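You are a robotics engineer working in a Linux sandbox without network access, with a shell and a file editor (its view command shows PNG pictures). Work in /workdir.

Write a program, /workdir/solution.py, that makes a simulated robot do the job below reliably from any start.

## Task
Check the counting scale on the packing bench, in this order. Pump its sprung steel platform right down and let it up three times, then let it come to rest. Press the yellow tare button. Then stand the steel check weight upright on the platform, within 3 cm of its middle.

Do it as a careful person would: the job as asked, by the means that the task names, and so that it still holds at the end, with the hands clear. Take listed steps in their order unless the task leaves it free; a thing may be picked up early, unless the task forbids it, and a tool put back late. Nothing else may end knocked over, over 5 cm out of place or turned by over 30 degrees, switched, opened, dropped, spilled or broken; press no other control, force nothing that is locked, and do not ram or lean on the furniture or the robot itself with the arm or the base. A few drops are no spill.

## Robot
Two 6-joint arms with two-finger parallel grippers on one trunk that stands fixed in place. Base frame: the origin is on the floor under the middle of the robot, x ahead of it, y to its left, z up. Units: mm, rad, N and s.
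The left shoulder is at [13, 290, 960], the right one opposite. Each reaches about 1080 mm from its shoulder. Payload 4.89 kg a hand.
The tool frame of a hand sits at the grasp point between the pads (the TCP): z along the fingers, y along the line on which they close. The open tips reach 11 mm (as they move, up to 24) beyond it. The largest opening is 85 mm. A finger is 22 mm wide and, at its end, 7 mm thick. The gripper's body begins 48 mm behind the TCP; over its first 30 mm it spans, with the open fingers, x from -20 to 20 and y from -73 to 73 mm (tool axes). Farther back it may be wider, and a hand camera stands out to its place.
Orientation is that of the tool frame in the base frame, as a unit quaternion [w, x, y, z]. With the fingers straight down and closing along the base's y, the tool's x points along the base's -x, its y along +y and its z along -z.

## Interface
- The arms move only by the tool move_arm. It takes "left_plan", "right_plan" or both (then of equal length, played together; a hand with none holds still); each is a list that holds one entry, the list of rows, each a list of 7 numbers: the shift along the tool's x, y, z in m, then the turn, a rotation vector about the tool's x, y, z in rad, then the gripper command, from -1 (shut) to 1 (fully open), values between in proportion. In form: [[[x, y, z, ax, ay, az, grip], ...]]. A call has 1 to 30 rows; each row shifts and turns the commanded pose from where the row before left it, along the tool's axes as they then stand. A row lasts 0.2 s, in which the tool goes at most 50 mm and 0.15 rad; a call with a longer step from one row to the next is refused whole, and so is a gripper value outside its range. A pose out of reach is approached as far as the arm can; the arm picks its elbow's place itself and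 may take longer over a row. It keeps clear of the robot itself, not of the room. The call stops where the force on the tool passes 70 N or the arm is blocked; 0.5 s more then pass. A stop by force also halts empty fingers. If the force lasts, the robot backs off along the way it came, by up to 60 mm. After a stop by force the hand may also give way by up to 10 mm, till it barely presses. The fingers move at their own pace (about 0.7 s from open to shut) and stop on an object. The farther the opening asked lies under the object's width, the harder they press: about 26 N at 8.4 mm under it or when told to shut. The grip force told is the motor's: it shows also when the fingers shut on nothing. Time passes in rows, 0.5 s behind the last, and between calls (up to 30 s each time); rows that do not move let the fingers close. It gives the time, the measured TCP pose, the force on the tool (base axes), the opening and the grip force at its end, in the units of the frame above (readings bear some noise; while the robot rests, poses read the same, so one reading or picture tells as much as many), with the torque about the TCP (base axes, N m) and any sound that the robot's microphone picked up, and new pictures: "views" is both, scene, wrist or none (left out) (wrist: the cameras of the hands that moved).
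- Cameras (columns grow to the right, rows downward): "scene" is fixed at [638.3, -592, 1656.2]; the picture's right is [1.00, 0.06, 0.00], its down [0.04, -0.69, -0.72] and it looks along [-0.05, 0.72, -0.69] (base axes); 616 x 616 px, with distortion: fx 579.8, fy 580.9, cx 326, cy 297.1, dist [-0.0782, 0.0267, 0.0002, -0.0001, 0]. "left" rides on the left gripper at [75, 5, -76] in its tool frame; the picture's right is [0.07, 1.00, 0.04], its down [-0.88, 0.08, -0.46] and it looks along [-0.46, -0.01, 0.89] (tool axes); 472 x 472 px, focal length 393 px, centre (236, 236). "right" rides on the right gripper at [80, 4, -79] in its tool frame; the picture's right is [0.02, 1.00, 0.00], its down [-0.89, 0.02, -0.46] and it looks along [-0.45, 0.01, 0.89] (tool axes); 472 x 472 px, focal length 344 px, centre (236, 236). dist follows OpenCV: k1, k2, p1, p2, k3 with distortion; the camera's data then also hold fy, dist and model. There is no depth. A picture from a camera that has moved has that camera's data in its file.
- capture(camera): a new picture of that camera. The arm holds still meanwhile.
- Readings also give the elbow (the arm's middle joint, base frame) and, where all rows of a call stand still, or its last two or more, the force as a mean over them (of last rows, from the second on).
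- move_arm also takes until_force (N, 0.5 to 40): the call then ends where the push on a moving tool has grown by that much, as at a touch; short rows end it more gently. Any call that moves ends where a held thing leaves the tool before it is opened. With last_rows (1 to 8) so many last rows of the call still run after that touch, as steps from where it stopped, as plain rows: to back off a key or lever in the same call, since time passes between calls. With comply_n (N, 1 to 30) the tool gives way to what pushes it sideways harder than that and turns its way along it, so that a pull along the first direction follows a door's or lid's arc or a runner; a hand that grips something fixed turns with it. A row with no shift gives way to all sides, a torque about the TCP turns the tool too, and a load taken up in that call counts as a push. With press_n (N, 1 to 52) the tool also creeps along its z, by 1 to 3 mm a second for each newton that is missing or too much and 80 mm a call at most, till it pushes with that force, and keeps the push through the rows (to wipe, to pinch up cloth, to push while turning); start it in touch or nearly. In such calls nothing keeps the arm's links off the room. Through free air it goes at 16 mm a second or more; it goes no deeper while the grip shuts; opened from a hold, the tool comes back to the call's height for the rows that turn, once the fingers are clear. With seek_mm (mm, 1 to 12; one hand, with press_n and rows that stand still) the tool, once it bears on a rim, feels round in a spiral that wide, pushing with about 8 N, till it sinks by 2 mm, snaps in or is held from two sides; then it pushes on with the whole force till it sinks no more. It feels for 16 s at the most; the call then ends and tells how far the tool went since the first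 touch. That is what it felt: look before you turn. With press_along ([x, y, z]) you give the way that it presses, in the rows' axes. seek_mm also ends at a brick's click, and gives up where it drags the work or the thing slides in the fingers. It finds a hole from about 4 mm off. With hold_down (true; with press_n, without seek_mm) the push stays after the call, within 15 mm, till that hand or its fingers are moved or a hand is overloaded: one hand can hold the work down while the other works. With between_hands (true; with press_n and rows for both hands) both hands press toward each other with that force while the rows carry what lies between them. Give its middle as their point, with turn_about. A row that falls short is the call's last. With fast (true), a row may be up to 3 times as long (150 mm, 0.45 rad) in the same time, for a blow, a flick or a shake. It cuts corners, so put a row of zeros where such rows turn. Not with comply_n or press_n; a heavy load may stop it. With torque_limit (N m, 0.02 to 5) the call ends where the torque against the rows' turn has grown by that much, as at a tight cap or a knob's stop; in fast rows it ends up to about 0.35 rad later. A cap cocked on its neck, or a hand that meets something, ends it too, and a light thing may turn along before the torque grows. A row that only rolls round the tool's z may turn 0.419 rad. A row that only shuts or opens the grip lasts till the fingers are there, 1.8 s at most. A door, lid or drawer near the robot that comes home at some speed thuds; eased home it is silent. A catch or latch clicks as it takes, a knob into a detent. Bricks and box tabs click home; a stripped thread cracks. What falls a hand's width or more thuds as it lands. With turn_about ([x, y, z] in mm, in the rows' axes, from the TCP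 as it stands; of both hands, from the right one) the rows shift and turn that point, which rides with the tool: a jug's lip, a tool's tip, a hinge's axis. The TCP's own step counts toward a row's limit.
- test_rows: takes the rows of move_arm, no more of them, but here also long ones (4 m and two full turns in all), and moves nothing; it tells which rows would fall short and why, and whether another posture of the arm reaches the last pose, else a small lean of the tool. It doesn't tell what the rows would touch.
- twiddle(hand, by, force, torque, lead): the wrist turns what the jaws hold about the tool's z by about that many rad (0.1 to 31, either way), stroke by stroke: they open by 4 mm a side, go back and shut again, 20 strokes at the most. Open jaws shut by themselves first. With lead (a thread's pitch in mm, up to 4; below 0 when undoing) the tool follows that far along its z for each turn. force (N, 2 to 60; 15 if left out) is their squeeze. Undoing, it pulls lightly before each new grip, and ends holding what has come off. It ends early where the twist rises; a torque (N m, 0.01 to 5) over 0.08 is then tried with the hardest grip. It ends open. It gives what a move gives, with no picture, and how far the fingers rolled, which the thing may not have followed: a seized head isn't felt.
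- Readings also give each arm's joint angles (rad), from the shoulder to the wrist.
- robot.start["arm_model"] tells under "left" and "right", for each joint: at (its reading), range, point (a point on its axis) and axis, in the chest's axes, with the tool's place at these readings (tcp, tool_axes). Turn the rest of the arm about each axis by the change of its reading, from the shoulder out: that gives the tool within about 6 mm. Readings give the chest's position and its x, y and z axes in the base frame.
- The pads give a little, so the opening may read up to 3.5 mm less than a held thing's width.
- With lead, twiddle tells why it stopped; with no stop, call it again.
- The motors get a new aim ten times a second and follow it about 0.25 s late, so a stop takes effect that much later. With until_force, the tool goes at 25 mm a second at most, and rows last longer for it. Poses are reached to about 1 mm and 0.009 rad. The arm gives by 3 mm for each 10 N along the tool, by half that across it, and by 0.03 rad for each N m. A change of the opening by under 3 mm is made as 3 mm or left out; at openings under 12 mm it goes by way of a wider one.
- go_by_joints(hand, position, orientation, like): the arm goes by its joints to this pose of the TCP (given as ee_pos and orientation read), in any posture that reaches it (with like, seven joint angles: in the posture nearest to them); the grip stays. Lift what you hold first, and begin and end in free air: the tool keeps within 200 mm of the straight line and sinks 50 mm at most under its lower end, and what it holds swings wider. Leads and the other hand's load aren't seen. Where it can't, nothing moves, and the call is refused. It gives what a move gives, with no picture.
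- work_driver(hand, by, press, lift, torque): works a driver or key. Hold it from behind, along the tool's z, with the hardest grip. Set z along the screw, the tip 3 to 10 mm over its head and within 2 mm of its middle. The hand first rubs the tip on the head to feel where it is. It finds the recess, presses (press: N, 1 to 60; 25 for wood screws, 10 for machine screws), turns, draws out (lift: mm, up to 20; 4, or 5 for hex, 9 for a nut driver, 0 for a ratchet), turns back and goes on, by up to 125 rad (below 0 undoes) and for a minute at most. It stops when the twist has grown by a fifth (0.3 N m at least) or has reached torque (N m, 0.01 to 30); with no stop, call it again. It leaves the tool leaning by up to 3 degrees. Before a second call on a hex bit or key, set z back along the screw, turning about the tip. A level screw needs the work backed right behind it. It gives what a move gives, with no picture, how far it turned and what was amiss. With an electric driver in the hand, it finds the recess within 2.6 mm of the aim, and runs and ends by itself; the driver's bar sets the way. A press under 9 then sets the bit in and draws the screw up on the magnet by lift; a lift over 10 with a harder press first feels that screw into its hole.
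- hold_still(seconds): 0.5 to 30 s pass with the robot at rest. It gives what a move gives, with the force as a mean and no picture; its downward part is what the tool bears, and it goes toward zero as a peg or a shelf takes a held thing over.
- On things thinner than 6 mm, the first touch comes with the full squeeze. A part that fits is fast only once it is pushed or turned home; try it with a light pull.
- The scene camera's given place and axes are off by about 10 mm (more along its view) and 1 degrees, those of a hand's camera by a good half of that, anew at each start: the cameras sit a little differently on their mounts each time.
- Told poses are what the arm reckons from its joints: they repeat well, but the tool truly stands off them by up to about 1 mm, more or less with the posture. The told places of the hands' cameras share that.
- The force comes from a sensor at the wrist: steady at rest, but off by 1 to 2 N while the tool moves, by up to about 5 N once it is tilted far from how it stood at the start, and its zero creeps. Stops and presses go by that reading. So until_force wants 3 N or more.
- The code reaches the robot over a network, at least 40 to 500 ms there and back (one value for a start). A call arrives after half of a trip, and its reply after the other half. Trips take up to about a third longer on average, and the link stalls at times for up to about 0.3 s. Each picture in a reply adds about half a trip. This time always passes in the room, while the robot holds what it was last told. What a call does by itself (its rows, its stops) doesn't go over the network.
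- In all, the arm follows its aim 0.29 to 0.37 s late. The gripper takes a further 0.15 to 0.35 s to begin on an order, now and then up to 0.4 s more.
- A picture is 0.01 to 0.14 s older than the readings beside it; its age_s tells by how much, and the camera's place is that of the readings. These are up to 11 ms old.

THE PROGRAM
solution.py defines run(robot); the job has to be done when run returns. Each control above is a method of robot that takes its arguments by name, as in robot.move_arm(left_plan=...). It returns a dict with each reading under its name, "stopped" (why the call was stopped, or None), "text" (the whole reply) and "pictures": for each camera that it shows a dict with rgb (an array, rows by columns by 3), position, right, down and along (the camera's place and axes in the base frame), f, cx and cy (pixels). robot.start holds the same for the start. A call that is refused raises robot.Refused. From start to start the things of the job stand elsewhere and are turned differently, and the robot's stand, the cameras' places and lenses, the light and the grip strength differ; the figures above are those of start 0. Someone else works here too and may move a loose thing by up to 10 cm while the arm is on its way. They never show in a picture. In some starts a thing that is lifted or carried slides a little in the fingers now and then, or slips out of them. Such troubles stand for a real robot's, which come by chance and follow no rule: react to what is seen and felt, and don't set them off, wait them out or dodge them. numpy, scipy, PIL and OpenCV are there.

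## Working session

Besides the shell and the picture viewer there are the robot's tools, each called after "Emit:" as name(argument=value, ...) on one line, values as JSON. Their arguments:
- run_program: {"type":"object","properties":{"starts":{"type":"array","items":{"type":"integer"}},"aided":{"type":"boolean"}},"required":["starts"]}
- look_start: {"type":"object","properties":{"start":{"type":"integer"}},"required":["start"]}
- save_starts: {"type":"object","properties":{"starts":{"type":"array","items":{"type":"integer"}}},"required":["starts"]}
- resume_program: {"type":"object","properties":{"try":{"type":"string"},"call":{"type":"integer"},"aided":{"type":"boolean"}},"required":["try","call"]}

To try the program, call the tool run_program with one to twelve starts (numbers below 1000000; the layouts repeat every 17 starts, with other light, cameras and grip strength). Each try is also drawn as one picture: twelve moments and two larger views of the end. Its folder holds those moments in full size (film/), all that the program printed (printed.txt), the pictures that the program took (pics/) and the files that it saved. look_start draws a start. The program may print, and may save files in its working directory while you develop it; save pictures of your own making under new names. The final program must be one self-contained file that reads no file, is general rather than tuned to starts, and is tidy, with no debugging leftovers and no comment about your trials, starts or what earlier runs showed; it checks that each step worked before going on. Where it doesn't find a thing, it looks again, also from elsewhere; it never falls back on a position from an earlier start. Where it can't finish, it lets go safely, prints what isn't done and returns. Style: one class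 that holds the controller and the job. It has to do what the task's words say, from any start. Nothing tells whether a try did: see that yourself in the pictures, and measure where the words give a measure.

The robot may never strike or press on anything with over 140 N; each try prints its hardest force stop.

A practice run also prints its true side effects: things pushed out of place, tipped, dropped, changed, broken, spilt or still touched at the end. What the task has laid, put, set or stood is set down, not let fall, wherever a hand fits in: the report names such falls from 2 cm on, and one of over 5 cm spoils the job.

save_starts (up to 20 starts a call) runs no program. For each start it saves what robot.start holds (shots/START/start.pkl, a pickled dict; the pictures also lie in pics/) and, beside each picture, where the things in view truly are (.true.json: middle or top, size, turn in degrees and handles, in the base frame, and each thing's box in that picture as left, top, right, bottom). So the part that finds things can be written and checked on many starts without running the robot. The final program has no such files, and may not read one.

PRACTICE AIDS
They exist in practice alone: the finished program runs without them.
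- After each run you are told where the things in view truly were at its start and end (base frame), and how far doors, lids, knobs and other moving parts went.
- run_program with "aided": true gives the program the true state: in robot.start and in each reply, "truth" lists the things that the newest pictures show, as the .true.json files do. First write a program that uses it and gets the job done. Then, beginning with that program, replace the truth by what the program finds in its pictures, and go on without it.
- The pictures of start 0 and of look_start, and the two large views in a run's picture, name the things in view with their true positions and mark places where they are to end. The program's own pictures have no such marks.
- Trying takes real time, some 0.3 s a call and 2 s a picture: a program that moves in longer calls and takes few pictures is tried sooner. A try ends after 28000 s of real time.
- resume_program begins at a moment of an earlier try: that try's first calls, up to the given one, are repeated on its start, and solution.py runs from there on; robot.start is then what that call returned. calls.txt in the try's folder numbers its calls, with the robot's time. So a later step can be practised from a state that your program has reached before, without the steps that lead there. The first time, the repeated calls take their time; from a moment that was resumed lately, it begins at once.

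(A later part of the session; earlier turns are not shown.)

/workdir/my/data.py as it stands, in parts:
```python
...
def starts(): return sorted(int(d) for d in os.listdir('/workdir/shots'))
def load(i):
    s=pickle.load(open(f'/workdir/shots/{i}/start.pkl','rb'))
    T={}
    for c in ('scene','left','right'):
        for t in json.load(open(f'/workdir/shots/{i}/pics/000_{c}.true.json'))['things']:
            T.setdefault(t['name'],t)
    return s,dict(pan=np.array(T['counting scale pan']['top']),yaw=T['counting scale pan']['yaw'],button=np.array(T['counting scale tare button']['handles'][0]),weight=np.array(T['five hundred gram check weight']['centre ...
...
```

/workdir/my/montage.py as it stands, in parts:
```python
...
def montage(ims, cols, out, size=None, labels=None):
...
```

Emit:
run_program(starts=[1,2,5,7,8,9,10,14], aided=true)

```text
start 1: the program ran to its end; ended at 73 s after 47 calls; force stops 0; side effects: none; picture: runs/008_start1/film.png
truly, at the start (base frame, mm): counting scale platform middle [736.0, 240.0, 947.0], slid to 0.0 (shut -2.0, open 14.0); counting scale tare button middle [680.0, 46.0, 933.0], slid to -0.0 (shut 0.0, open 5.0); five hundred gram check weight middle [930.0, -341.0, 898.0], turned -40.0 degrees; counting scale pan top [736.0, 240.0, 951.0], turned -43.0 degrees
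truly, at the end (base frame, mm): counting scale platform middle [736.0, 240.0, 945.0], slid to 2.0 (shut -2.0, open 14.0); counting scale tare button middle [680.0, 46.0, 933.0], slid to -0.0 (shut 0.0, open 5.0); five hundred gram check weight middle [737.0, 241.0, 976.0], turned 3.0 degrees; counting scale pan top [736.0, 240.0, 949.0], turned -43.0 degrees; pens drawer middle [709.0, 107.0, 743.0], slid to 0.0 (shut 0.0, open 408.0); finished sensor middle [876.0, -80.0, 908.0], turned 13.0 degrees; finished sensor middle [1051.0, 17.0, 908.0], turned -99.0 degrees
truly, parts that move: counting scale platform slides from -2 (shut) to 14 (open) mm: 0 at the start, 0 to 14 on the way, 2 at the end; counting scale tare button slides from 0 (shut) to 5 (open) mm: -0 at the start, -0 to 5 on the way, -0 at the end; pens drawer slides from 0 (shut) to 408 (open) mm: 0 at the start, 0 to 0 on the way, 0 at the end; blisters drawer slides from 0 (shut) to 408 (open) mm: 0 at the start, 0 to 0 on the way, 0 at the end; blister sealer ram slides from 0 (shut) to 55 (open) mm: 0 at the start, 0 to 0 on the way, 0 at the end; blister sealer heat switch turns from 0 (shut) to 90 (open) degrees: 0 at the start, 0 to 0 on the way, 0 at the end
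  press [(968.1, 21.5), (966.2, 26.6), (964.5, 31.0), (962.6, 36.6), (962.5, 42.9)]
  press [(956.7, 7.7), (956.6, 12.9)]
grasp (41.6, 29.8, 1.4)
lift (41.2, 29.5, -4.3) [-0.  0. -3.]
carry (40.7, 28.4, -4.7) [-1. -0. -4.]
stopped stopped in row 10 (right hand): the force on the tool changed by as much as was asked; the commanded pose now lies on the row's line, as far along as  67.8
set (40.7, 28.3, -1.1)

start 2: the program ran to its end; ended at 75 s after 47 calls; force stops 0; side effects: none; picture: runs/008_start2/film.png
truly, at the start (base frame, mm): counting scale platform middle [734.0, 210.0, 957.0], slid to 0.0 (shut -2.0, open 14.0); counting scale tare button middle [673.0, 18.0, 943.0], slid to -0.0 (shut 0.0, open 5.0); five hundred gram check weight middle [999.0, -66.0, 907.0], turned 159.0 degrees; counting scale pan top [734.0, 210.0, 961.0], turned -44.0 degrees
truly, at the end (base frame, mm): counting scale platform middle [734.0, 210.0, 955.0], slid to 2.0 (shut -2.0, open 14.0); counting scale tare button middle [673.0, 18.0, 943.0], slid to -0.0 (shut 0.0, open 5.0); five hundred gram check weight middle [734.0, 211.0, 985.0], turned -179.0 degrees; counting scale pan top [734.0, 210.0, 959.0], turned -44.0 degrees; finished sensor middle [766.0, -35.0, 918.0], turned 7.0 degrees; finished sensor middle [949.0, 80.0, 918.0], turned -80.0 degrees; finished sensor middle [891.0, -32.0, 918.0], turned -36.0 degrees; pens drawer middle [703.0, 78.0, 753.0], slid to 0.0 (shut 0.0, open 408.0)
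truly, parts that move: counting scale platform slides from -2 (shut) to 14 (open) mm: 0 at the start, 0 to 14 on the way, 2 at the end; counting scale tare button slides from 0 (shut) to 5 (open) mm: -0 at the start, -0 to 5 on the way, -0 at the end; pens drawer slides from 0 (shut) to 408 (open) mm: 0 at the start, 0 to 0 on the way, 0 at the end; blisters drawer slides from 0 (shut) to 408 (open) mm: 0 at the start, 0 to 0 on the way, 0 at the end; blister sealer ram slides from 0 (shut) to 55 (open) mm: 0 at the start, 0 to 0 on the way, 0 at the end; blister sealer lever turns from 0 (shut) to 80 (open) degrees: -0 at the start, -0 to -0 on the way, -0 at the end; blister sealer heat switch turns from 0 (shut) to 90 (open) degrees: 0 at the start, 0 to 0 on the way, 0 at the end
  press [(976.9, 21.1), (975.3, 25.4), (973.5, 30.2), (972.1, 35.8), (972.1, 43.9)]
  press [(966.2, 5.7), (966.1, 11.9)]
grasp (40.8, 40.1, -2.7)
lift (40.8, 40.2, -7.8) [-1. -0. -2.]
carry (40.8, 40.3, -8.1) [-1. -0. -3.]
stopped stopped in row 10 (right hand): the force on the tool changed by as much as was asked; the commanded pose now lies on the row's line, as far along as  70.4
set (40.8, 40.0, -3.4)

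start 5: the program ran to its end; ended at 75 s after 47 calls; force stops 0; side effects: none; picture: runs/008_start5/film.png
truly, at the start (base frame, mm): counting scale platform middle [729.0, 277.0, 953.0], slid to 0.0 (shut -2.0, open 14.0); counting scale tare button middle [671.0, 85.0, 939.0], slid to -0.0 (shut 0.0, open 5.0); five hundred gram check weight middle [983.0, -344.0, 903.0], turned -103.0 degrees; counting scale pan top [729.0, 277.0, 957.0], turned -44.0 degrees; finished sensor middle [799.0, -127.0, 914.0], turned -11.0 degrees
truly, at the end (base frame, mm): counting scale platform middle [729.0, 277.0, 951.0], slid to 2.0 (shut -2.0, open 14.0); counting scale tare button middle [671.0, 85.0, 939.0], slid to -0.0 (shut 0.0, open 5.0); five hundred gram check weight middle [731.0, 278.0, 981.0], turned -62.0 degrees; counting scale pan top [729.0, 277.0, 955.0], turned -44.0 degrees; pens drawer middle [700.0, 145.0, 749.0], slid to 0.0 (shut 0.0, open 408.0); finished sensor middle [892.0, -20.0, 914.0], turned -72.0 degrees; finished sensor middle [1025.0, 112.0, 914.0], turned -69.0 degrees
truly, parts that move: counting scale platform slides from -2 (shut) to 14 (open) mm: 0 at the start, 0 to 14 on the way, 2 at the end; counting scale tare button slides from 0 (shut) to 5 (open) mm: -0 at the start, -0 to 5 on the way, -0 at the end; pens drawer slides from 0 (shut) to 408 (open) mm: 0 at the start, 0 to 0 on the way, 0 at the end; blisters drawer slides from 0 (shut) to 408 (open) mm: 0 at the start, 0 to 0 on the way, 0 at the end; blister sealer ram slides from 0 (shut) to 55 (open) mm: 0 at the start, 0 to 0 on the way, 0 at the end; blister sealer lever turns from 0 (shut) to 80 (open) degrees: -0 at the start,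 -0 to -0 on the way, -0 at the end; blister sealer heat switch turns from 0 (shut) to 90 (open) degrees: 0 at the start, 0 to 0 on the way, 0 at the end
  press [(974.2, 23.9), (972.1, 29.2), (970.3, 33.3), (969.3, 39.2), (969.2, 45.6)]
  press [(963.2, 8.5), (963.1, 13.8)]
grasp (42.0, 38.5, 1.0)
lift (42.0, 39.2, -4.5) [ 0. -0. -3.]
off [7.290e+02 2.770e+02 1.015e+03 2.500e-01 6.800e-01 3.140e+00] 3.8 0.011 747
carry (42.0, 39.4, -4.0) [ 0.  0. -3.]
stopped stopped in row 9 (right hand): the force on the tool changed by as much as was asked; the commanded pose now lies on the row's line, as far along as t 69.8
set (42.0, 39.4, 0.5)

start 7: the program ran to its end; ended at 80 s after 47 calls; force stops 0; side effects: none; picture: runs/008_start7/film.png
truly, at the start (base frame, mm): counting scale platform middle [690.0, 225.0, 964.0], slid to 0.0 (shut -2.0, open 14.0); counting scale tare button middle [637.0, 31.0, 950.0], slid to -0.0 (shut 0.0, open 5.0); five hundred gram check weight middle [905.0, -380.0, 915.0], turned -123.0 degrees; counting scale pan top [690.0, 225.0, 968.0], turned -42.0 degrees
truly, at the end (base frame, mm): counting scale platform middle [690.0, 225.0, 962.0], slid to 2.0 (shut -2.0, open 14.0); counting scale tare button middle [637.0, 31.0, 950.0], slid to -0.0 (shut 0.0, open 5.0); five hundred gram check weight middle [692.0, 226.0, 993.0], turned -80.0 degrees; counting scale pan top [690.0, 225.0, 966.0], turned -42.0 degrees; pens drawer middle [665.0, 92.0, 760.0], slid to 0.0 (shut 0.0, open 408.0); finished sensor middle [973.0, 63.0, 925.0], turned 8.0 degrees; finished sensor middle [864.0, -69.0, 925.0], turned -93.0 degrees
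truly, parts that move: counting scale platform slides from -2 (shut) to 14 (open) mm: 0 at the start, 0 to 14 on the way, 2 at the end; counting scale tare button slides from 0 (shut) to 5 (open) mm: -0 at the start, -0 to 5 on the way, -0 at the end; pens drawer slides from 0 (shut) to 408 (open) mm: 0 at the start, 0 to 0 on the way, 0 at the end; blisters drawer slides from 0 (shut) to 408 (open) mm: 0 at the start, 0 to 0 on the way, 0 at the end; blister sealer ram slides from 0 (shut) to 55 (open) mm: 0 at the start, 0 to 0 on the way, 0 at the end; blister sealer heat switch turns from 0 (shut) to 90 (open) degrees: 0 at the start, 0 to 0 on the way, 0 at the end
  press [(985.3, 22.6), (983.1, 27.8), (981.4, 32.4), (980.2, 38.0), (980.1, 45.8)]
  press [(974.2, 7.9), (974.0, 14.0)]
grasp (41.3, 39.7, -0.4)
lift (41.3, 39.7, -5.5) [ 0. -1. -3.]
carry (41.3, 39.8, -6.2) [ 0. -1. -4.]
stopped stopped in row 9 (right hand): the force on the tool changed by as much as was asked; the commanded pose now lies on the row's line, as far along as t 73.8
set (41.3, 39.1, -1.5)

start 8: the program ran to its end; ended at 88 s after 47 calls; force stops 0; side effects: none; picture: runs/008_start8/film.png
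truly, at the start (base frame, mm): counting scale platform middle [780.0, 187.0, 951.0], slid to 0.0 (shut -2.0, open 14.0); counting scale tare button middle [706.0, 0.0, 937.0], slid to -0.0 (shut 0.0, open 5.0); five hundred gram check weight middle [978.0, -339.0, 901.0], turned 167.0 degrees; counting scale pan top [780.0, 187.0, 955.0], turned -48.0 degrees
truly, at the end (base frame, mm): counting scale platform middle [780.0, 187.0, 949.0], slid to 2.0 (shut -2.0, open 14.0); counting scale tare button middle [706.0, 0.0, 937.0], slid to -0.0 (shut 0.0, open 5.0); five hundred gram check weight middle [784.0, 190.0, 979.0], turned -158.0 degrees; counting scale pan top [780.0, 187.0, 953.0], turned -48.0 degrees; finished sensor middle [838.0, -71.0, 912.0], turned -1.0 degrees; finished sensor middle [1032.0, 117.0, 912.0], turned -87.0 degrees; finished sensor middle [988.0, -47.0, 912.0], turned -85.0 degrees; pens drawer middle [740.0, 57.0, 747.0], slid to 0.0 (shut 0.0, open 408.0)
truly, parts that move: counting scale platform slides from -2 (shut) to 14 (open) mm: 0 at the start, 0 to 14 on the way, 2 at the end; counting scale tare button slides from 0 (shut) to 5 (open) mm: -0 at the start, -0 to 5 on the way, -0 at the end; pens drawer slides from 0 (shut) to 408 (open) mm: 0 at the start, 0 to 0 on the way, 0 at the end; blisters drawer slides from 0 (shut) to 408 (open) mm: 0 at the start, 0 to 0 on the way, 0 at the end; blister sealer ram slides from 0 (shut) to 55 (open) mm: 0 at the start, 0 to 0 on the way, 0 at the end; blister sealer lever turns from 0 (shut) to 80 (open) degrees: -0 at the start, -0 to -0 on the way, -0 at the end; blister sealer heat switch turns from 0 (shut) to 90 (open) degrees: 0 at the start, 0 to 0 on the way, 0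 at the end
  press [(972.0, 21.3), (969.9, 26.0), (968.0, 30.8), (966.6, 36.3), (966.5, 43.4)]
  press [(960.8, 5.7), (960.6, 11.8)]
stopped stopped in row 8 (right hand): the force on the tool changed by as much as was asked; the commanded pose now lies on the row's line, as far along as t 65.1
off [ 9.78e+02 -3.39e+02  9.04e+02  2.50e-01  6.80e-01  3.14e+00] 6.8 0.009 683
grasp (42.0, 28.1, 3.5)
lift (42.0, 27.6, -6.7) [  1.  -0. -13.]
carry (42.0, 27.6, -6.5) [  1.   0. -13.]
stopped stopped in row 8 (right hand): the force on the tool changed by as much as was asked; the commanded pose now lies on the row's line, as far along as t 80.6
set (42.0, 28.0, -1.4)

start 9: the program ran to its end; ended at 97 s after 49 calls; force stops 0; side effects: none; picture: runs/008_start9/film.png
truly, at the start (base frame, mm): counting scale platform middle [722.0, -301.0, 960.0], slid to 0.0 (shut -2.0, open 14.0); counting scale tare button middle [553.0, -410.0, 946.0], slid to -0.0 (shut 0.0, open 5.0); five hundred gram check weight middle [907.0, -693.0, 911.0], turned 49.0 degrees; counting scale pan top [722.0, -301.0, 964.0], turned -84.0 degrees
truly, at the end (base frame, mm): counting scale platform middle [722.0, -301.0, 958.0], slid to 2.0 (shut -2.0, open 14.0); counting scale tare button middle [553.0, -410.0, 946.0], slid to -0.0 (shut 0.0, open 5.0); five hundred gram check weight middle [720.0, -301.0, 989.0], turned 72.0 degrees; counting scale pan top [722.0, -301.0, 962.0], turned -84.0 degrees; finished sensor middle [779.0, -519.0, 921.0], turned -83.0 degrees; finished sensor middle [925.0, -495.0, 921.0], turned -60.0 degrees; finished sensor middle [595.0, -585.0, 921.0], turned -71.0 degrees; pens drawer middle [614.0, -383.0, 756.0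], slid to 0.0 (shut 0.0, open 408.0)
truly, parts that move: counting scale platform slides from -2 (shut) to 14 (open) mm: 0 at the start, 0 to 14 on the way, 2 at the end; counting scale tare button slides from 0 (shut) to 5 (open) mm: -0 at the start, -0 to 5 on the way, -0 at the end; pens drawer slides from 0 (shut) to 408 (open) mm: 0 at the start, 0 to 0 on the way, 0 at the end; blisters drawer slides from 0 (shut) to 408 (open) mm: 0 at the start, 0 to 0 on the way, 0 at the end; blister sealer ram slides from 0 (shut) to 55 (open) mm: 0 at the start, 0 to 24.3 on the way, 0 at the end; blister sealer lever turns from 0 (shut) to 80 (open) degrees: -0 at the start, -0 to -0 on the way, -0 at the end; blister sealer heat switch turns from 0 (shut) to 90 (open) degrees: 0 at the start, 0 to 0 on the way, 0 at the end
  press [(979.8, 25.5), (977.0, 32.1), (975.8, 37.4), (975.7, 47.4)]
  press [(970.0, 9.2), (969.8, 17.2)]
moved at 55 [ 74. -39.   0.]
grasp (42.0, 26.3, 0.4)
lift (42.0, 26.6, -5.8) [-1.  0. -3.]
carry (42.0, 26.7, -5.0) [-1.  0. -4.]
stopped stopped in row 10 (right hand): the force on the tool changed by as much as was asked; the commanded pose now lies on the row's line, as far along as  90.5
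set (42.0, 26.4, -1.7)

start 10: the program ran to its end; ended at 83 s after 48 calls; force stops 0; side effects: check weight tipped; picture: runs/008_start10/film.png
truly, at the start (base frame, mm): counting scale platform middle [750.0, 234.0, 960.0], slid to 0.0 (shut -2.0, open 14.0); counting scale tare button middle [689.0, 42.0, 947.0], slid to -0.0 (shut 0.0, open 5.0); five hundred gram check weight middle [672.0, -13.0, 911.0], turned -117.0 degrees; counting scale pan top [750.0, 234.0, 964.0], turned -44.0 degrees
truly, at the end (base frame, mm): counting scale platform middle [750.0, 234.0, 959.0], slid to 1.9 (shut -2.0, open 14.0); counting scale tare button middle [689.0, 42.0, 947.0], slid to -0.0 (shut 0.0, open 5.0); five hundred gram check weight middle [751.0, 237.0, 984.0], turned -40.0 degrees; counting scale pan top [750.0, 234.0, 963.0], turned -44.0 degrees; finished sensor middle [948.0, 161.0, 921.0], turned 12.0 degrees; finished sensor middle [804.0, 1.0, 921.0], turned -10.0 degrees; pens drawer middle [720.0, 102.0, 757.0], slid to 0.0 (shut 0.0, open 408.0); finished sensor middle [769.0, -135.0, 921.0], turned 5.0 degrees
truly, parts that move: counting scale platform slides from -2 (shut) to 14 (open) mm: 0 at the start, 0 to 14 on the way, 1.9 at the end; counting scale tare button slides from 0 (shut) to 5 (open) mm: -0 at the start, -0 to 5 on the way, -0 at the end; pens drawer slides from 0 (shut) to 408 (open) mm: 0 at the start, 0 to 0 on the way, 0 at the end; blisters drawer slides from 0 (shut) to 408 (open) mm: 0 at the start, 0 to 0 on the way, 0 at the end; blister sealer ram slides from 0 (shut) to 55 (open) mm: 0 at the start, 0 to 0 on the way, 0 at the end; blister sealer heat switch turns from 0 (shut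) to 90 (open) degrees: 0 at the start, 0 to 0 on the way, 0 at the end; labels drawer slides from 0 (shut) to 408 (open) mm: 0 at the start, 0 to 0 on the way, 0 at the end
  press [(981.0, 21.7), (979.4, 26.5), (977.0, 32.5), (975.9, 36.5), (975.8, 43.6)]
  press [(970.2, 4.1), (969.8, 9.9), (969.7, 15.5)]
stopped stopped in row 6 (right hand): the force on the tool changed by as much as was asked; the commanded pose now lies on the row's line, as far along as t 65.1
off [ 6.72e+02 -1.30e+01  9.14e+02  2.50e-01  6.80e-01  3.14e+00] 25.2 0.007 495
grasp (42.0, 38.9, 6.4)
off [ 6.720e+02 -1.300e+01  1.019e+03  2.500e-01  6.800e-01  3.140e+00] 5.3 0.01 523
lift (41.2, 37.0, -6.1) [ -1.   1. -32.]
carry (40.9, 36.3, -5.2) [ -6.  -6. -25.]
stopped stopped in row 4 (right hand): the force on the tool changed by as much as was asked; the commanded pose now lies on the row's line, as far along as t 76.4
set (40.9, 36.2, -1.7)

start 14: the program ran to its end; ended at 84 s after 47 calls; force stops 0; side effects: none; picture: runs/008_start14/film.png
truly, at the start (base frame, mm): counting scale platform middle [661.0, 273.0, 958.0], slid to 0.0 (shut -2.0, open 14.0); counting scale tare button middle [620.0, 76.0, 944.0], slid to -0.0 (shut 0.0, open 5.0); five hundred gram check weight middle [1018.0, -313.0, 908.0], turned 123.0 degrees; counting scale pan top [661.0, 273.0, 962.0], turned -38.0 degrees
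truly, at the end (base frame, mm): counting scale platform middle [661.0, 273.0, 956.0], slid to 2.0 (shut -2.0, open 14.0); counting scale tare button middle [620.0, 76.0, 944.0], slid to -0.0 (shut 0.0, open 5.0); five hundred gram check weight middle [661.0, 272.0, 986.0], turned 164.0 degrees; counting scale pan top [661.0, 273.0, 960.0], turned -38.0 degrees; pens drawer middle [644.0, 138.0, 754.0], slid to 0.0 (shut 0.0, open 408.0); finished sensor middle [856.0, -3.0, 919.0], turned -30.0 degrees; finished sensor middle [961.0, 108.0, 919.0], turned -68.0 degrees
truly, parts that move: counting scale platform slides from -2 (shut) to 14 (open) mm: 0 at the start, 0 to 14 on the way, 2 at the end; counting scale tare button slides from 0 (shut) to 5 (open) mm: -0 at the start, -0 to 5 on the way, -0 at the end; pens drawer slides from 0 (shut) to 408 (open) mm: 0 at the start, 0 to 0 on the way, 0 at the end; blisters drawer slides from 0 (shut) to 408 (open) mm: 0 at the start, 0 to 0 on the way, 0 at the end; blister sealer ram slides from 0 (shut) to 55 (open) mm: 0 at the start, 0 to 0 on the way, 0 at the end; blister sealer lever turns from 0 (shut) to 80 (open) degrees: -0 at the start, -0 to -0 on the way, -0 at the end; blister sealer heat switch turns from 0 (shut) to 90 (open) degrees: 0 at the start, 0 to 0 on the way, 0 at the end
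  press [(978.2, 22.2), (976.6, 26.3), (974.7, 30.7), (973.3, 37.3), (973.3, 44.3)]
  press [(967.3, 5.5), (967.2, 9.8)]
grasp (41.0, 33.1, -0.8)
lift (41.0, 33.4, -6.2) [ 1. -0. -3.]
carry (41.0, 33.1, -6.1) [ 0. -0. -3.]
stopped stopped in row 9 (right hand): the force on the tool changed by as much as was asked; the commanded pose now lies on the row's line, as far along as t 77.8
set (41.0, 32.9, -1.1)
```

```bash
cd /workdir; cat >> my/data.py <<'E'
import glob
def logs(pat='*'):
    for f in sorted(glob.glob(f'/workdir/runs/{pat}/log.pkl')):
        yield f.split('/')[-2], pickle.load(open(f,'rb'))
E
python3 - <<'E'
import sys; sys.path.insert(0,'/workdir/my')
from data import *; from montage import montage
ims=[];L=[]
for n,log in logs('008*'):
    if n[9:] not in ('2','7','8','9','10'): continue
    for tag in ('A','C','survey0','survey1','survey2','hover110'):
        e=[e for e in log if e['tag']==tag][0]; ims.append(e['pic']['rgb'][...,::-1]); L.append(n[9:]+' '+tag)
montage(ims,6,'/workdir/my/m0.png',size=320,labels=L)
E
```

```text
(no output)
```

View /workdir/my/m0.png

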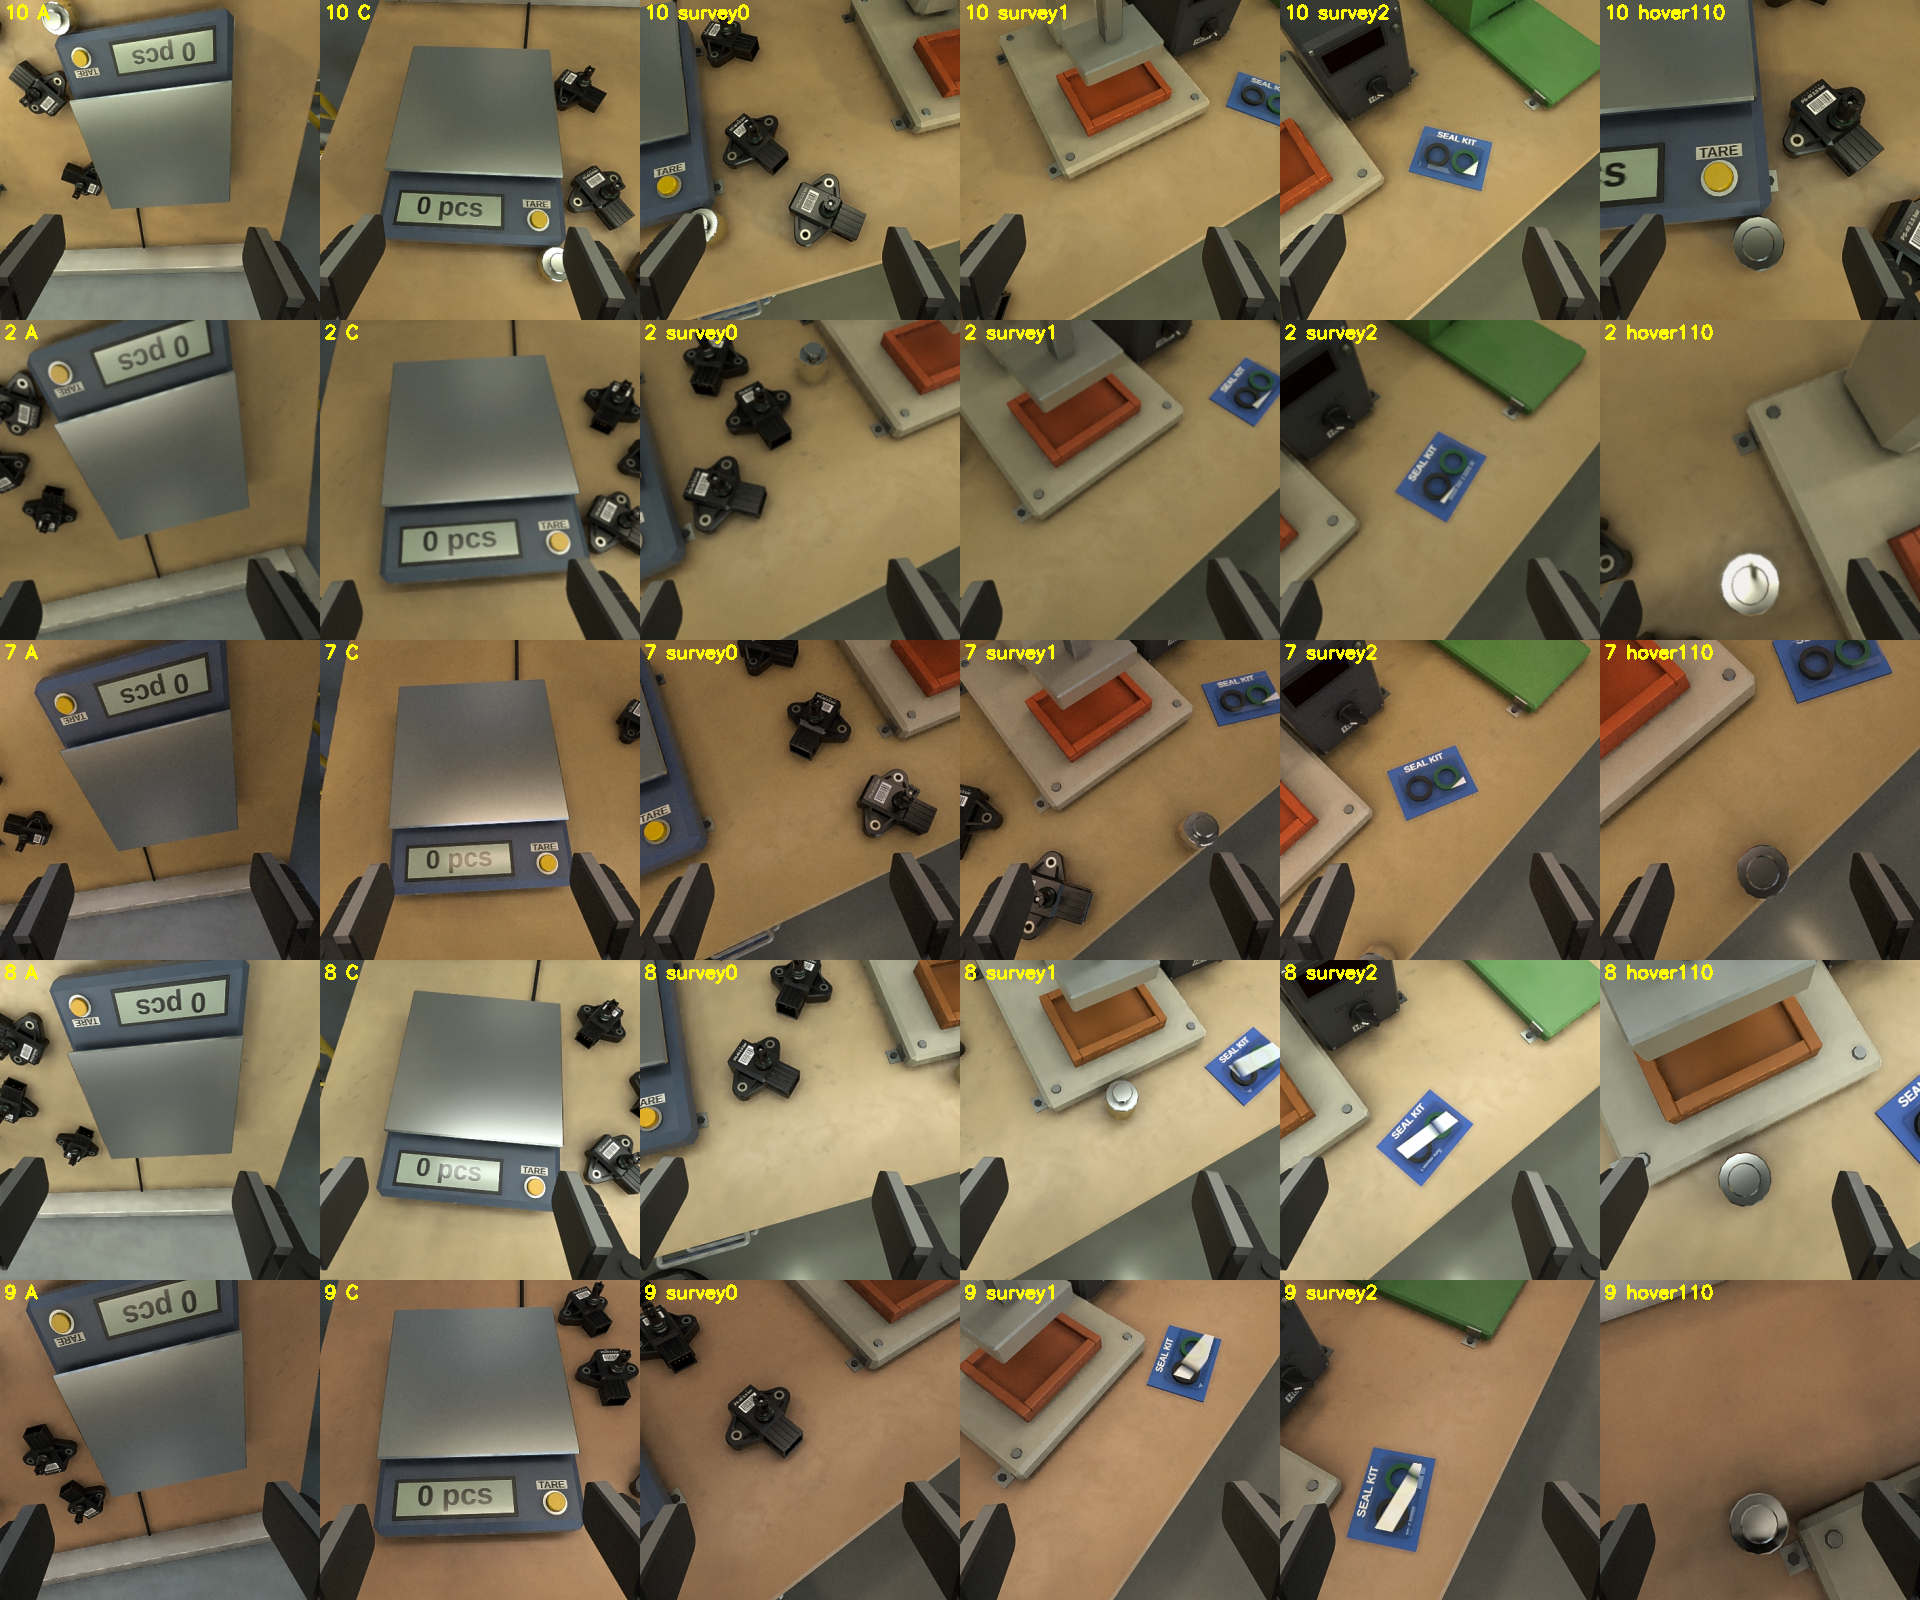

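```bash
cd /workdir; cat > my/vis.py <<'E'
import cv2
import numpy as np
from scipy.optimize import least_squares
from scipy.spatial.transform import Rotation

UP = np.array([0.0, 0.0, 1.0])
PAN_HALF = 125.0
DISPLAY = (-101.0, 40.0, -190.0, -151.0, -20.0)
BUTTON = np.array([90.0, -180.0, -13.0])
BUTTON_RADIUS = 11.0


def turn(angle):
    """Rotation about the vertical."""
    c, s = np.cos(angle), np.sin(angle)
    return np.array([[c, -s, 0.0], [s, c, 0.0], [0.0, 0.0, 1.0]])


def from_scale(scale, points):
    return np.asarray(points, float) @ turn(scale[3]).T + scale[:3]


def to_scale(scale, points):
    return (np.asarray(points, float) - scale[:3]) @ turn(scale[3])


def make_view(name, picture):
    rgb = picture["rgb"].astype(np.float32)
    log = np.log(cv2.GaussianBlur(rgb, (0, 0), 0.8) + 12.0)
    red, green, blue = cv2.split(log)
    return {
        "camera": name,
        "position": np.array(picture["position"], float),
        "axes": np.column_stack([picture[k] for k in ("right", "down", "along")]),
        "focal": np.array([picture["f"], picture.get("fy", picture["f"])]),
        "centre": np.array([picture["cx"], picture["cy"]]) - 0.5,
        "dist": np.array(picture.get("dist", np.zeros(5)), float),
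        "image": cv2.merge([(red + green + blue) / 3, (red + green) / 2 - blue, red - green]),
    }


def remounted(view, error):
    axes = view["axes"]
    return dict(view, position=view["position"] + axes @ error[:3],
                axes=axes @ Rotation.from_rotvec(error[3:]).as_matrix())


def project(view, points):
    local = (points - view["position"]) @ view["axes"]
    depth = np.maximum(local[..., 2], 1e-3)
    x, y = np.clip(local[..., 0] / depth, -2, 2), np.clip(local[..., 1] / depth, -2, 2)
    k1, k2, p1, p2, k3 = view["dist"]
    r2 = x * x + y * y
    gain = 1 + r2 * (k1 + r2 * (k2 + r2 * k3))
    bent = np.stack([x * gain + 2 * p1 * x * y + p2 * (r2 + 2 * x * x),
                     y * gain + 2 * p2 * x * y + p1 * (r2 + 2 * y * y)], -1)
    return bent * view["focal"] + view["centre"]


def sight_line(view, pixel):
    (fx, fy), (cx, cy) = view["focal"], view["centre"]
    matrix = np.array([[fx, 0, cx], [0, fy, cy], [0, 0, 1]])
    x, y = cv2.undistortPoints(np.array([[pixel]], float), matrix, view["dist"])[0, 0]
    return view["axes"] @ [x, y, 1.0]


def sample(image, pixels):
    """Bilinear samples at a 2-D array of pixel positions; NaN outside the image."""
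    return cv2.remap(image, pixels.astype(np.float32), None, cv2.INTER_LINEAR,
                     borderMode=cv2.BORDER_CONSTANT, borderValue=[np.nan] * 4)


def lattice(x0, x1, y0, y1, z, step):
    x, y = np.meshgrid(np.linspace(x0, x1, round((x1 - x0) / step) + 1),
                       np.linspace(y0, y1, round((y1 - y0) / step) + 1))
    return np.stack([x, y, np.full_like(x, z)], -1)


def yellow_spots(view, count=6):
    """Pixels (with radii) of round spots that are yellower than all their surroundings."""
    yellow = view["image"][..., 1]
    best, size = np.zeros_like(yellow), np.zeros_like(yellow)
    for radius in (4.0, 5.5, 7.5, 10.0, 13.5, 18.0):
        smooth = cv2.GaussianBlur(yellow, (0, 0), radius / 3)
        reach = round(radius * 1.9)
        ring = np.zeros((2 * reach + 1,) * 2, np.uint8)
        cv2.circle(ring, (reach, reach), reach, 1)
        contrast = cv2.GaussianBlur(yellow, (0, 0), radius / 2) - cv2.dilate(smooth, ring)
        size[contrast > best] = radius
        best = np.maximum(best, contrast)
    spots = []
    while len(spots) < count and best.max() > 0.12:
        row, column = np.unravel_index(best.argmax(), best.shape)
        spots.append((np.array([column, row], float), size[row, column]))
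        cv2.circle(best, (int(column), int(row)), int(3 * size[row, column]), 0, -1)
    return spots


def scale_template():
    """Points on the scale, with the lightness and the yellowness expected there (NaN: any)."""
    left, right, front, back, top = DISPLAY
    parts = [
        (lattice(left + 4, right - 4, front + 4, back - 4, top, 8), 1.0, 1.0),
        (lattice(left, right, front - 3, front - 3, top, 6), 0.0, np.nan),
        (lattice(left, right, back + 3, back + 3, top, 6), 0.0, np.nan),
        (lattice(left, right + 20, front - 11, front - 11, top, 6), 0.0, 0.0),
        (lattice(left, right + 20, back + 10, back + 10, top, 6), 0.0, 0.0),
        (lattice(left - 12, left - 12, front, back, top, 4), 0.0, 0.0),
        (lattice(right + 10, right + 22, front, back, top, 6), 0.0, 0.0),
        (lattice(-110, 110, -115, 110, 0, 45), np.nan, 0.7),
    ]
    points = np.vstack([p.reshape(-1, 3) for p, _, _ in parts])
    looks = np.vstack([np.tile(look, (p.size // 3, 1)) for p, *look in parts])
    return points, looks


def correlation(samples, expected):
    """Correlation of each row of samples with the expected values; unseen points count against it."""
    samples, expected = samples[:, np.isfinite(expected)], expected[np.isfinite(expected)]
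    seen = np.isfinite(samples)
    count = np.maximum(seen.sum(1, keepdims=True), 1)
    a, b = np.where(seen, samples, 0.0), seen * expected
    a = seen * (a - a.sum(1, keepdims=True) / count)
    b = seen * (b - b.sum(1, keepdims=True) / count)
    return (a * b).sum(1) / np.sqrt((a * a).sum(1) * (b * b).sum(1) + 1e-6) * seen.mean(1)


def guess_scale(view):
    """Best match of the template about any yellow spot: (score, scale pose)."""
    points, looks = scale_template()
    yaws = np.radians(np.arange(0.0, 360.0, 2.5))
    offsets = np.array([(points - BUTTON) @ turn(yaw).T for yaw in yaws])
    best = (0.0, None)
    for pixel, radius in yellow_spots(view):
        line = sight_line(view, pixel)
        for depth in view["focal"][0] * BUTTON_RADIUS / radius * np.geomspace(0.55, 1.7, 34):
            button = view["position"] + depth * line
            seen = sample(view["image"], project(view, button + offsets))
            score = (correlation(seen[..., 0], looks[:, 0]) + correlation(seen[..., 1], looks[:, 1])) / 2
            k = score.argmax()
            if score[k] > best[0]:
                best = (score[k], np.r_[button - turn(yaws[k]) @ BUTTON, yaws[k]])
    return best


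def scale_outline():
    """Points on the edges of the platform and the display, outward normals, and which are display."""
    left, right, front, back, top = DISPLAY
    points, normals, on_display = [], [], []
    for x0, x1, y0, y1, z, step, display in ((-PAN_HALF, PAN_HALF, -PAN_HALF, PAN_HALF, 0.0, 10, False),
                                             (left, right, front, back, top, 6, True)):
        for side, normal in (((x0, x0, y0 + step, y1 - step), (-1, 0, 0)),
                             ((x1, x1, y0 + step, y1 - step), (1, 0, 0)),
                             ((x0 + step, x1 - step, y0, y0), (0, -1, 0)),
                             ((x0 + step, x1 - step, y1, y1), (0, 1, 0))):
            for point in lattice(*side, z, step).reshape(-1, 3):
                points.append(point)
                normals.append(normal)
                on_display.append(display)
    return np.array(points), np.array(normals, float), np.array(on_display)


def match_outline(view, scale, search):
    """Where the scale's edges are seen, within `search` mm of where this pose puts them."""
    points, normals, on_display = scale_outline()
    eye = to_scale(scale, view["position"])
    clean = on_display | (((eye - points) * normals).sum(1) < 0.15 * eye[2])
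    points, normals, on_display = points[clean], normals[clean], on_display[clean]
    steps = np.arange(-search - 1, search + 1.01, 0.25)
    pixels = project(view, from_scale(scale, points[:, None] + steps[:, None] * normals[:, None]))
    along = project(view, from_scale(scale, points + np.cross(UP, normals))) - project(view, from_scale(scale, points))
    along /= np.linalg.norm(along, axis=1, keepdims=True) + 1e-9
    profile = sum(sample(view["image"], pixels + k * along[:, None]) for k in (-2, -1, 0, 1, 2)) / 5
    slope = cv2.blur(profile[:, 8:] - profile[:, :-8], (3, 1))
    strength = np.where(on_display[:, None], -slope[..., 0], np.linalg.norm(slope * [1, 2, 2], axis=2))
    peak = np.nan_to_num(strength).argmax(1)
    rows = np.arange(len(points))
    good = np.isfinite(strength).all(1) & (strength[rows, peak] > 0.04) & (0 < peak) & (peak < strength.shape[1] - 1)
    across = along[:, ::-1] * [1, -1]
    return points[good], pixels[rows, peak + 4][good], across[good]


def outline_misfit(view, scale, matches):
    points, pixels, across = matches
    return ((project(view, from_scale(scale, points)) - pixels) * across).sum(1)


MOUNT_SPREAD = {"scene": np.array([7, 7, 10, 0.012, 0.012, 0.012]), "hand": np.array([4, 4, 4, 0.007, 0.007, 0.007])}


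def adjust(sightings, scale, height=None):
    """Scale pose and camera mounting errors that best explain all (view, matches) sightings."""
    cameras = sorted({view["camera"] for view, _ in sightings})
    spread = np.array([MOUNT_SPREAD["scene" if name == "scene" else "hand"] for name in cameras])

    def unpack(x):
        return x[:4], dict(zip(cameras, x[4:].reshape(-1, 6) * spread))

    def residuals(x):
        pose, errors = unpack(x)
        misfit = np.concatenate([outline_misfit(remounted(view, errors[view["camera"]]), pose, matches)
                                 for view, matches in sightings])
        robust = 0.5 * np.sign(misfit) * np.sqrt(np.log1p((misfit / 0.7) ** 2))
        return np.r_[robust, x[4:], 0.0 if height is None else (pose[2] - height) / 0.3]

    return unpack(least_squares(residuals, np.r_[scale, np.zeros(spread.size)], x_scale="jac", max_nfev=40).x)


def sight_scale(view):
    """The scale's pose in this view with the matched edges, or None if it isn't plainly seen."""
    score, scale = guess_scale(view)
    view["score"] = score
    if score < 0.45:
        return None
    fitted = view
    for search in (12, 8, 5, 3):
        matches = match_outline(fitted, scale, search)
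        if len(matches[0]) < 40:
            return None
        scale, errors = adjust([(view, matches)], scale)
        fitted = remounted(view, errors[view["camera"]])
    view["inl"] = (np.abs(outline_misfit(fitted, scale, matches)) < 1.0).sum()
    if view["inl"] < 60:
        return None
    return scale, matches
E
cat > my/t_scale.py <<'E'
import sys,time; sys.path.insert(0,'/workdir/my')
import data; from vis import *
np.set_printoptions(suppress=True,precision=1,linewidth=200)
rows=[]
for i in data.starts():
    s,t=data.load(i); out=[]
    for c in ('scene','left','right'):
        v=make_view(c,s['pictures'][c]); t0=time.time(); r=sight_scale(v)
        if r is None: out.append(f"{c[0]} -- {v['score']:.2f} {v.get('inl')}")
        else:
            e=np.r_[r[0][:3]-t['pan'],(np.degrees(r[0][3])-t['yaw']+180)%360-180]; out.append(f"{c[0]} {v['score']:.2f} {v['inl']} {e.round()}")
    print(i,' | '.join(out),round(time.time()-t0,1))
E
python3 my/t_scale.py
```

```text
0 s 0.89 104 [  2. -18.   9.   0.] | l 0.85 96 [-6.  1. 12.  0.] | r -- 0.61 55 0.3
1 s 0.87 104 [  0.  -1. -11.   0.] | l 0.82 97 [ 1. -3.  5.  1.] | r -- 0.41 None 0.3
2 s 0.71 89 [ -0.  -0. -20.  -1.] | l 0.90 79 [-6. -0.  9. -0.] | r -- 0.67 None 0.3
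3 s 0.87 93 [ 2. -3. -4. -0.] | l 0.86 90 [ -1.   0. -14.  -0.] | r -- 0.41 None 0.3
4 s 0.88 81 [ 3. 10. -8. -1.] | l 0.81 98 [-6. -4. -5. -1.] | r -- 0.35 None 0.1
5 s 0.86 104 [-1.  8. -5.  0.] | l 0.90 77 [  2.   1. -20.   0.] | r -- 0.41 None 0.2
6 s 0.86 96 [-15.  21. -10.   0.] | l 0.94 72 [-3.  1.  8. -0.] | r -- 0.32 None 0.3
7 s 0.87 104 [ -2.   9. -17.   1.] | l 0.85 69 [-0.  4.  7.  1.] | r -- 0.35 None 0.2
8 s 0.88 104 [-0. -4. 24.  0.] | l -- 0.82 56 | r -- 0.39 None 0.2
9 s 0.81 125 [-1. -3. -7. -1.] | l -- 0.27 None | r 0.77 73 [-5. -3. -1.  0.] 0.3
10 s 0.85 81 [-13.   1. -16.   0.] | l 0.92 74 [-0. -3.  5.  0.] | r -- 0.36 None 0.2
11 s 0.86 100 [-4. -8.  6. -0.] | l 0.88 70 [ 7. -5. 11. -1.] | r -- 0.47 None 0.2
12 s 0.86 122 [-22.   3. -10.   0.] | l -- 0.00 None | r -- 0.50 34 0.3
13 s 0.88 118 [ -0.  -5. -10.  -1.] | l 0.83 67 [-4. -6.  8. -1.] | r -- 0.48 None 0.3
14 s 0.85 78 [  6. -29.  47.  -1.] | l 0.90 71 [-4. -0. 15. -0.] | r -- 0.33 None 0.2
15 s 0.88 104 [  5.   9. -18.   1.] | l 0.81 100 [ 2. -3.  8.  0.] | r -- 0.00 None 0.0
16 s 0.89 104 [ 23. -38.  38.  -1.] | l 0.86 80 [-13.  -1.   9.   0.] | r -- 0.38 None 0.2
17 s 0.71 104 [-2. -2.  2.  0.] | l 0.84 101 [-10.   1.   7.   0.] | r -- 0.38 None 0.3
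18 s 0.74 63 [ 44. -65.  58.   1.] | l -- 0.79 51 | r -- 0.41 None 0.2
19 s 0.88 97 [26.  3. -4. -1.] | l -- 0.92 55 | r -- 0.54 30 0.5
20 s 0.89 82 [ 5.  7. -2. -0.] | l 0.93 81 [5. 3. 0. 1.] | r -- 0.34 None 0.1
21 s 0.84 105 [14. -6. 11. -1.] | l 0.94 81 [12.  4. -0. -1.] | r -- 0.39 None 0.4
22 s 0.88 104 [ 13.  -0. -15.   0.] | l 0.82 93 [-1.  1.  4.  1.] | r -- 0.42 None 0.2
23 s 0.86 100 [  8.  -2. -23.  -0.] | l -- 0.82 47 | r -- 0.42 None 0.5
24 s 0.82 105 [-3. -2.  5. -0.] | l 0.86 86 [  5.  -2. -10.  -0.] | r -- 0.38 None 0.3
25 s 0.86 115 [ -5.   8. -28.  -1.] | l 0.88 77 [ 6. -1. -6. -0.] | r -- 0.45 None 0.2
26 s 0.90 97 [  8.  14. -14.   0.] | l -- 0.37 None | r -- 0.82 51 0.2
27 s 0.70 80 [ 6. 11. -8.  1.] | l 0.89 74 [-3.  2. -4. -1.] | r -- 0.67 38 0.4
28 s 0.89 104 [  5.   8. -14.   0.] | l 0.84 85 [-0. -6.  1. -0.] | r -- 0.84 51 0.4
29 s 0.86 126 [ -6. -10.   4.   1.] | l 0.80 70 [-0. -0.  3. -1.] | r -- 0.37 None 0.2
30 s 0.87 104 [ -0.   7. -34.   0.] | l -- 0.00 None | r -- 0.48 None 0.2
31 s 0.84 104 [ 18.   5. -15.  -1.] | l 0.89 72 [ -3.   4. -10.   0.] | r -- 0.00 None 0.0
32 s 0.91 117 [10. 30. -6. -0.] | l 0.87 96 [ 1.  2. -0.  1.] | r -- 0.51 None 0.3
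33 s 0.86 104 [13.  7.  2.  1.] | l 0.55 80 [-0.  3. -1.  0.] | r -- 0.50 None 0.3
34 s 0.82 110 [ 12. -16.   2.   0.] | l 0.87 81 [-6. -4.  5.  0.] | r -- 0.39 None 0.2
35 s 0.87 99 [  2.  23. -13.   0.] | l 0.87 73 [  8.  -2. -18.   0.] | r -- 0.41 None 0.2
36 s 0.72 99 [  9. -16. -24.  -0.] | l 0.86 95 [ 2. -7.  8. -1.] | r -- 0.79 46 0.2
37 s 0.87 86 [4. 6. 1. 0.] | l 0.61 60 [-16.  10.  13.  -0.] | r -- 0.49 29 0.3
38 s 0.83 110 [  3.  -2. -14.  -1.] | l 0.84 95 [ 7. -1. -5. -0.] | r -- 0.50 None 0.2
39 s 0.88 104 [16.  7. 19.  1.] | l 0.83 85 [1. 2. 0. 1.] | r -- 0.38 None 0.4
40 s 0.91 104 [ 16.  12. -10.  -1.] | l 0.82 69 [3. 9. 4. 0.] | r -- 0.32 None 0.2
41 s 0.92 104 [ 13. -15.  -2.   0.] | l 0.84 95 [-2. -8.  6. -0.] | r -- 0.73 42 0.4
42 s 0.88 101 [ 4.  3. -7. -1.] | l 0.89 61 [-2.  0. -1.  0.] | r -- 0.34 None 0.3
43 s 0.81 128 [-10.  -3. -13.  -0.] | l -- 0.34 None | r -- 0.77 39 0.2
44 s 0.86 79 [ 9. -6.  4. -0.] | l 0.83 67 [-1.  4. 12.  0.] | r -- 0.72 48 0.3
45 s 0.87 88 [ 17.  10. -10.  -1.] | l 0.79 65 [ 4. -5. -0. -1.] | r -- 0.45 None 0.4
46 s 0.89 104 [  9. -12.  -5.  -0.] | l -- 0.87 53 | r -- 0.37 None 0.2
47 s 0.69 86 [10.  5. 15. -1.] | l 0.88 76 [-0. -1. -1. -0.] | r -- 0.39 None 0.3
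48 s 0.91 104 [ 9.  8. -4. -1.] | l 0.84 71 [-1.  0. -7.  0.] | r -- 0.42 None 0.3
49 s 0.81 89 [13. -7. 14.  1.] | l 0.88 77 [ 10.  -4. -10.   0.] | r -- 0.89 51 0.4
50 s 0.89 98 [-11.   2.  -9.   1.] | l 0.93 85 [ 9.  4. -4.  0.] | r -- 0.33 None 0.1
51 s 0.87 83 [ -1.  -6. -10.  -0.] | l 0.74 91 [2. 8. 5. 0.] | r -- 0.45 None 0.3
52 s 0.89 123 [-12.  -0. -24.   1.] | l 0.90 72 [ 9. -3.  1.  1.] | r -- 0.43 None 0.4
53 s 0.90 101 [ 3.  2. -7. -0.] | l 0.89 85 [ 1.  1.  5. -1.] | r -- 0.41 None 0.3
54 s 0.86 106 [ 5.  7. -7.  0.] | l 0.86 79 [-4. -2. -8. -0.] | r -- 0.40 None 0.1
55 s 0.69 85 [ 4. -1. -1.  1.] | l 0.92 72 [-11.   2.   1.   0.] | r 0.80 71 [-7. -4.  6.  0.] 0.3
56 s 0.89 114 [14. 13.  1.  0.] | l -- 0.82 56 | r -- 0.33 None 0.2
```

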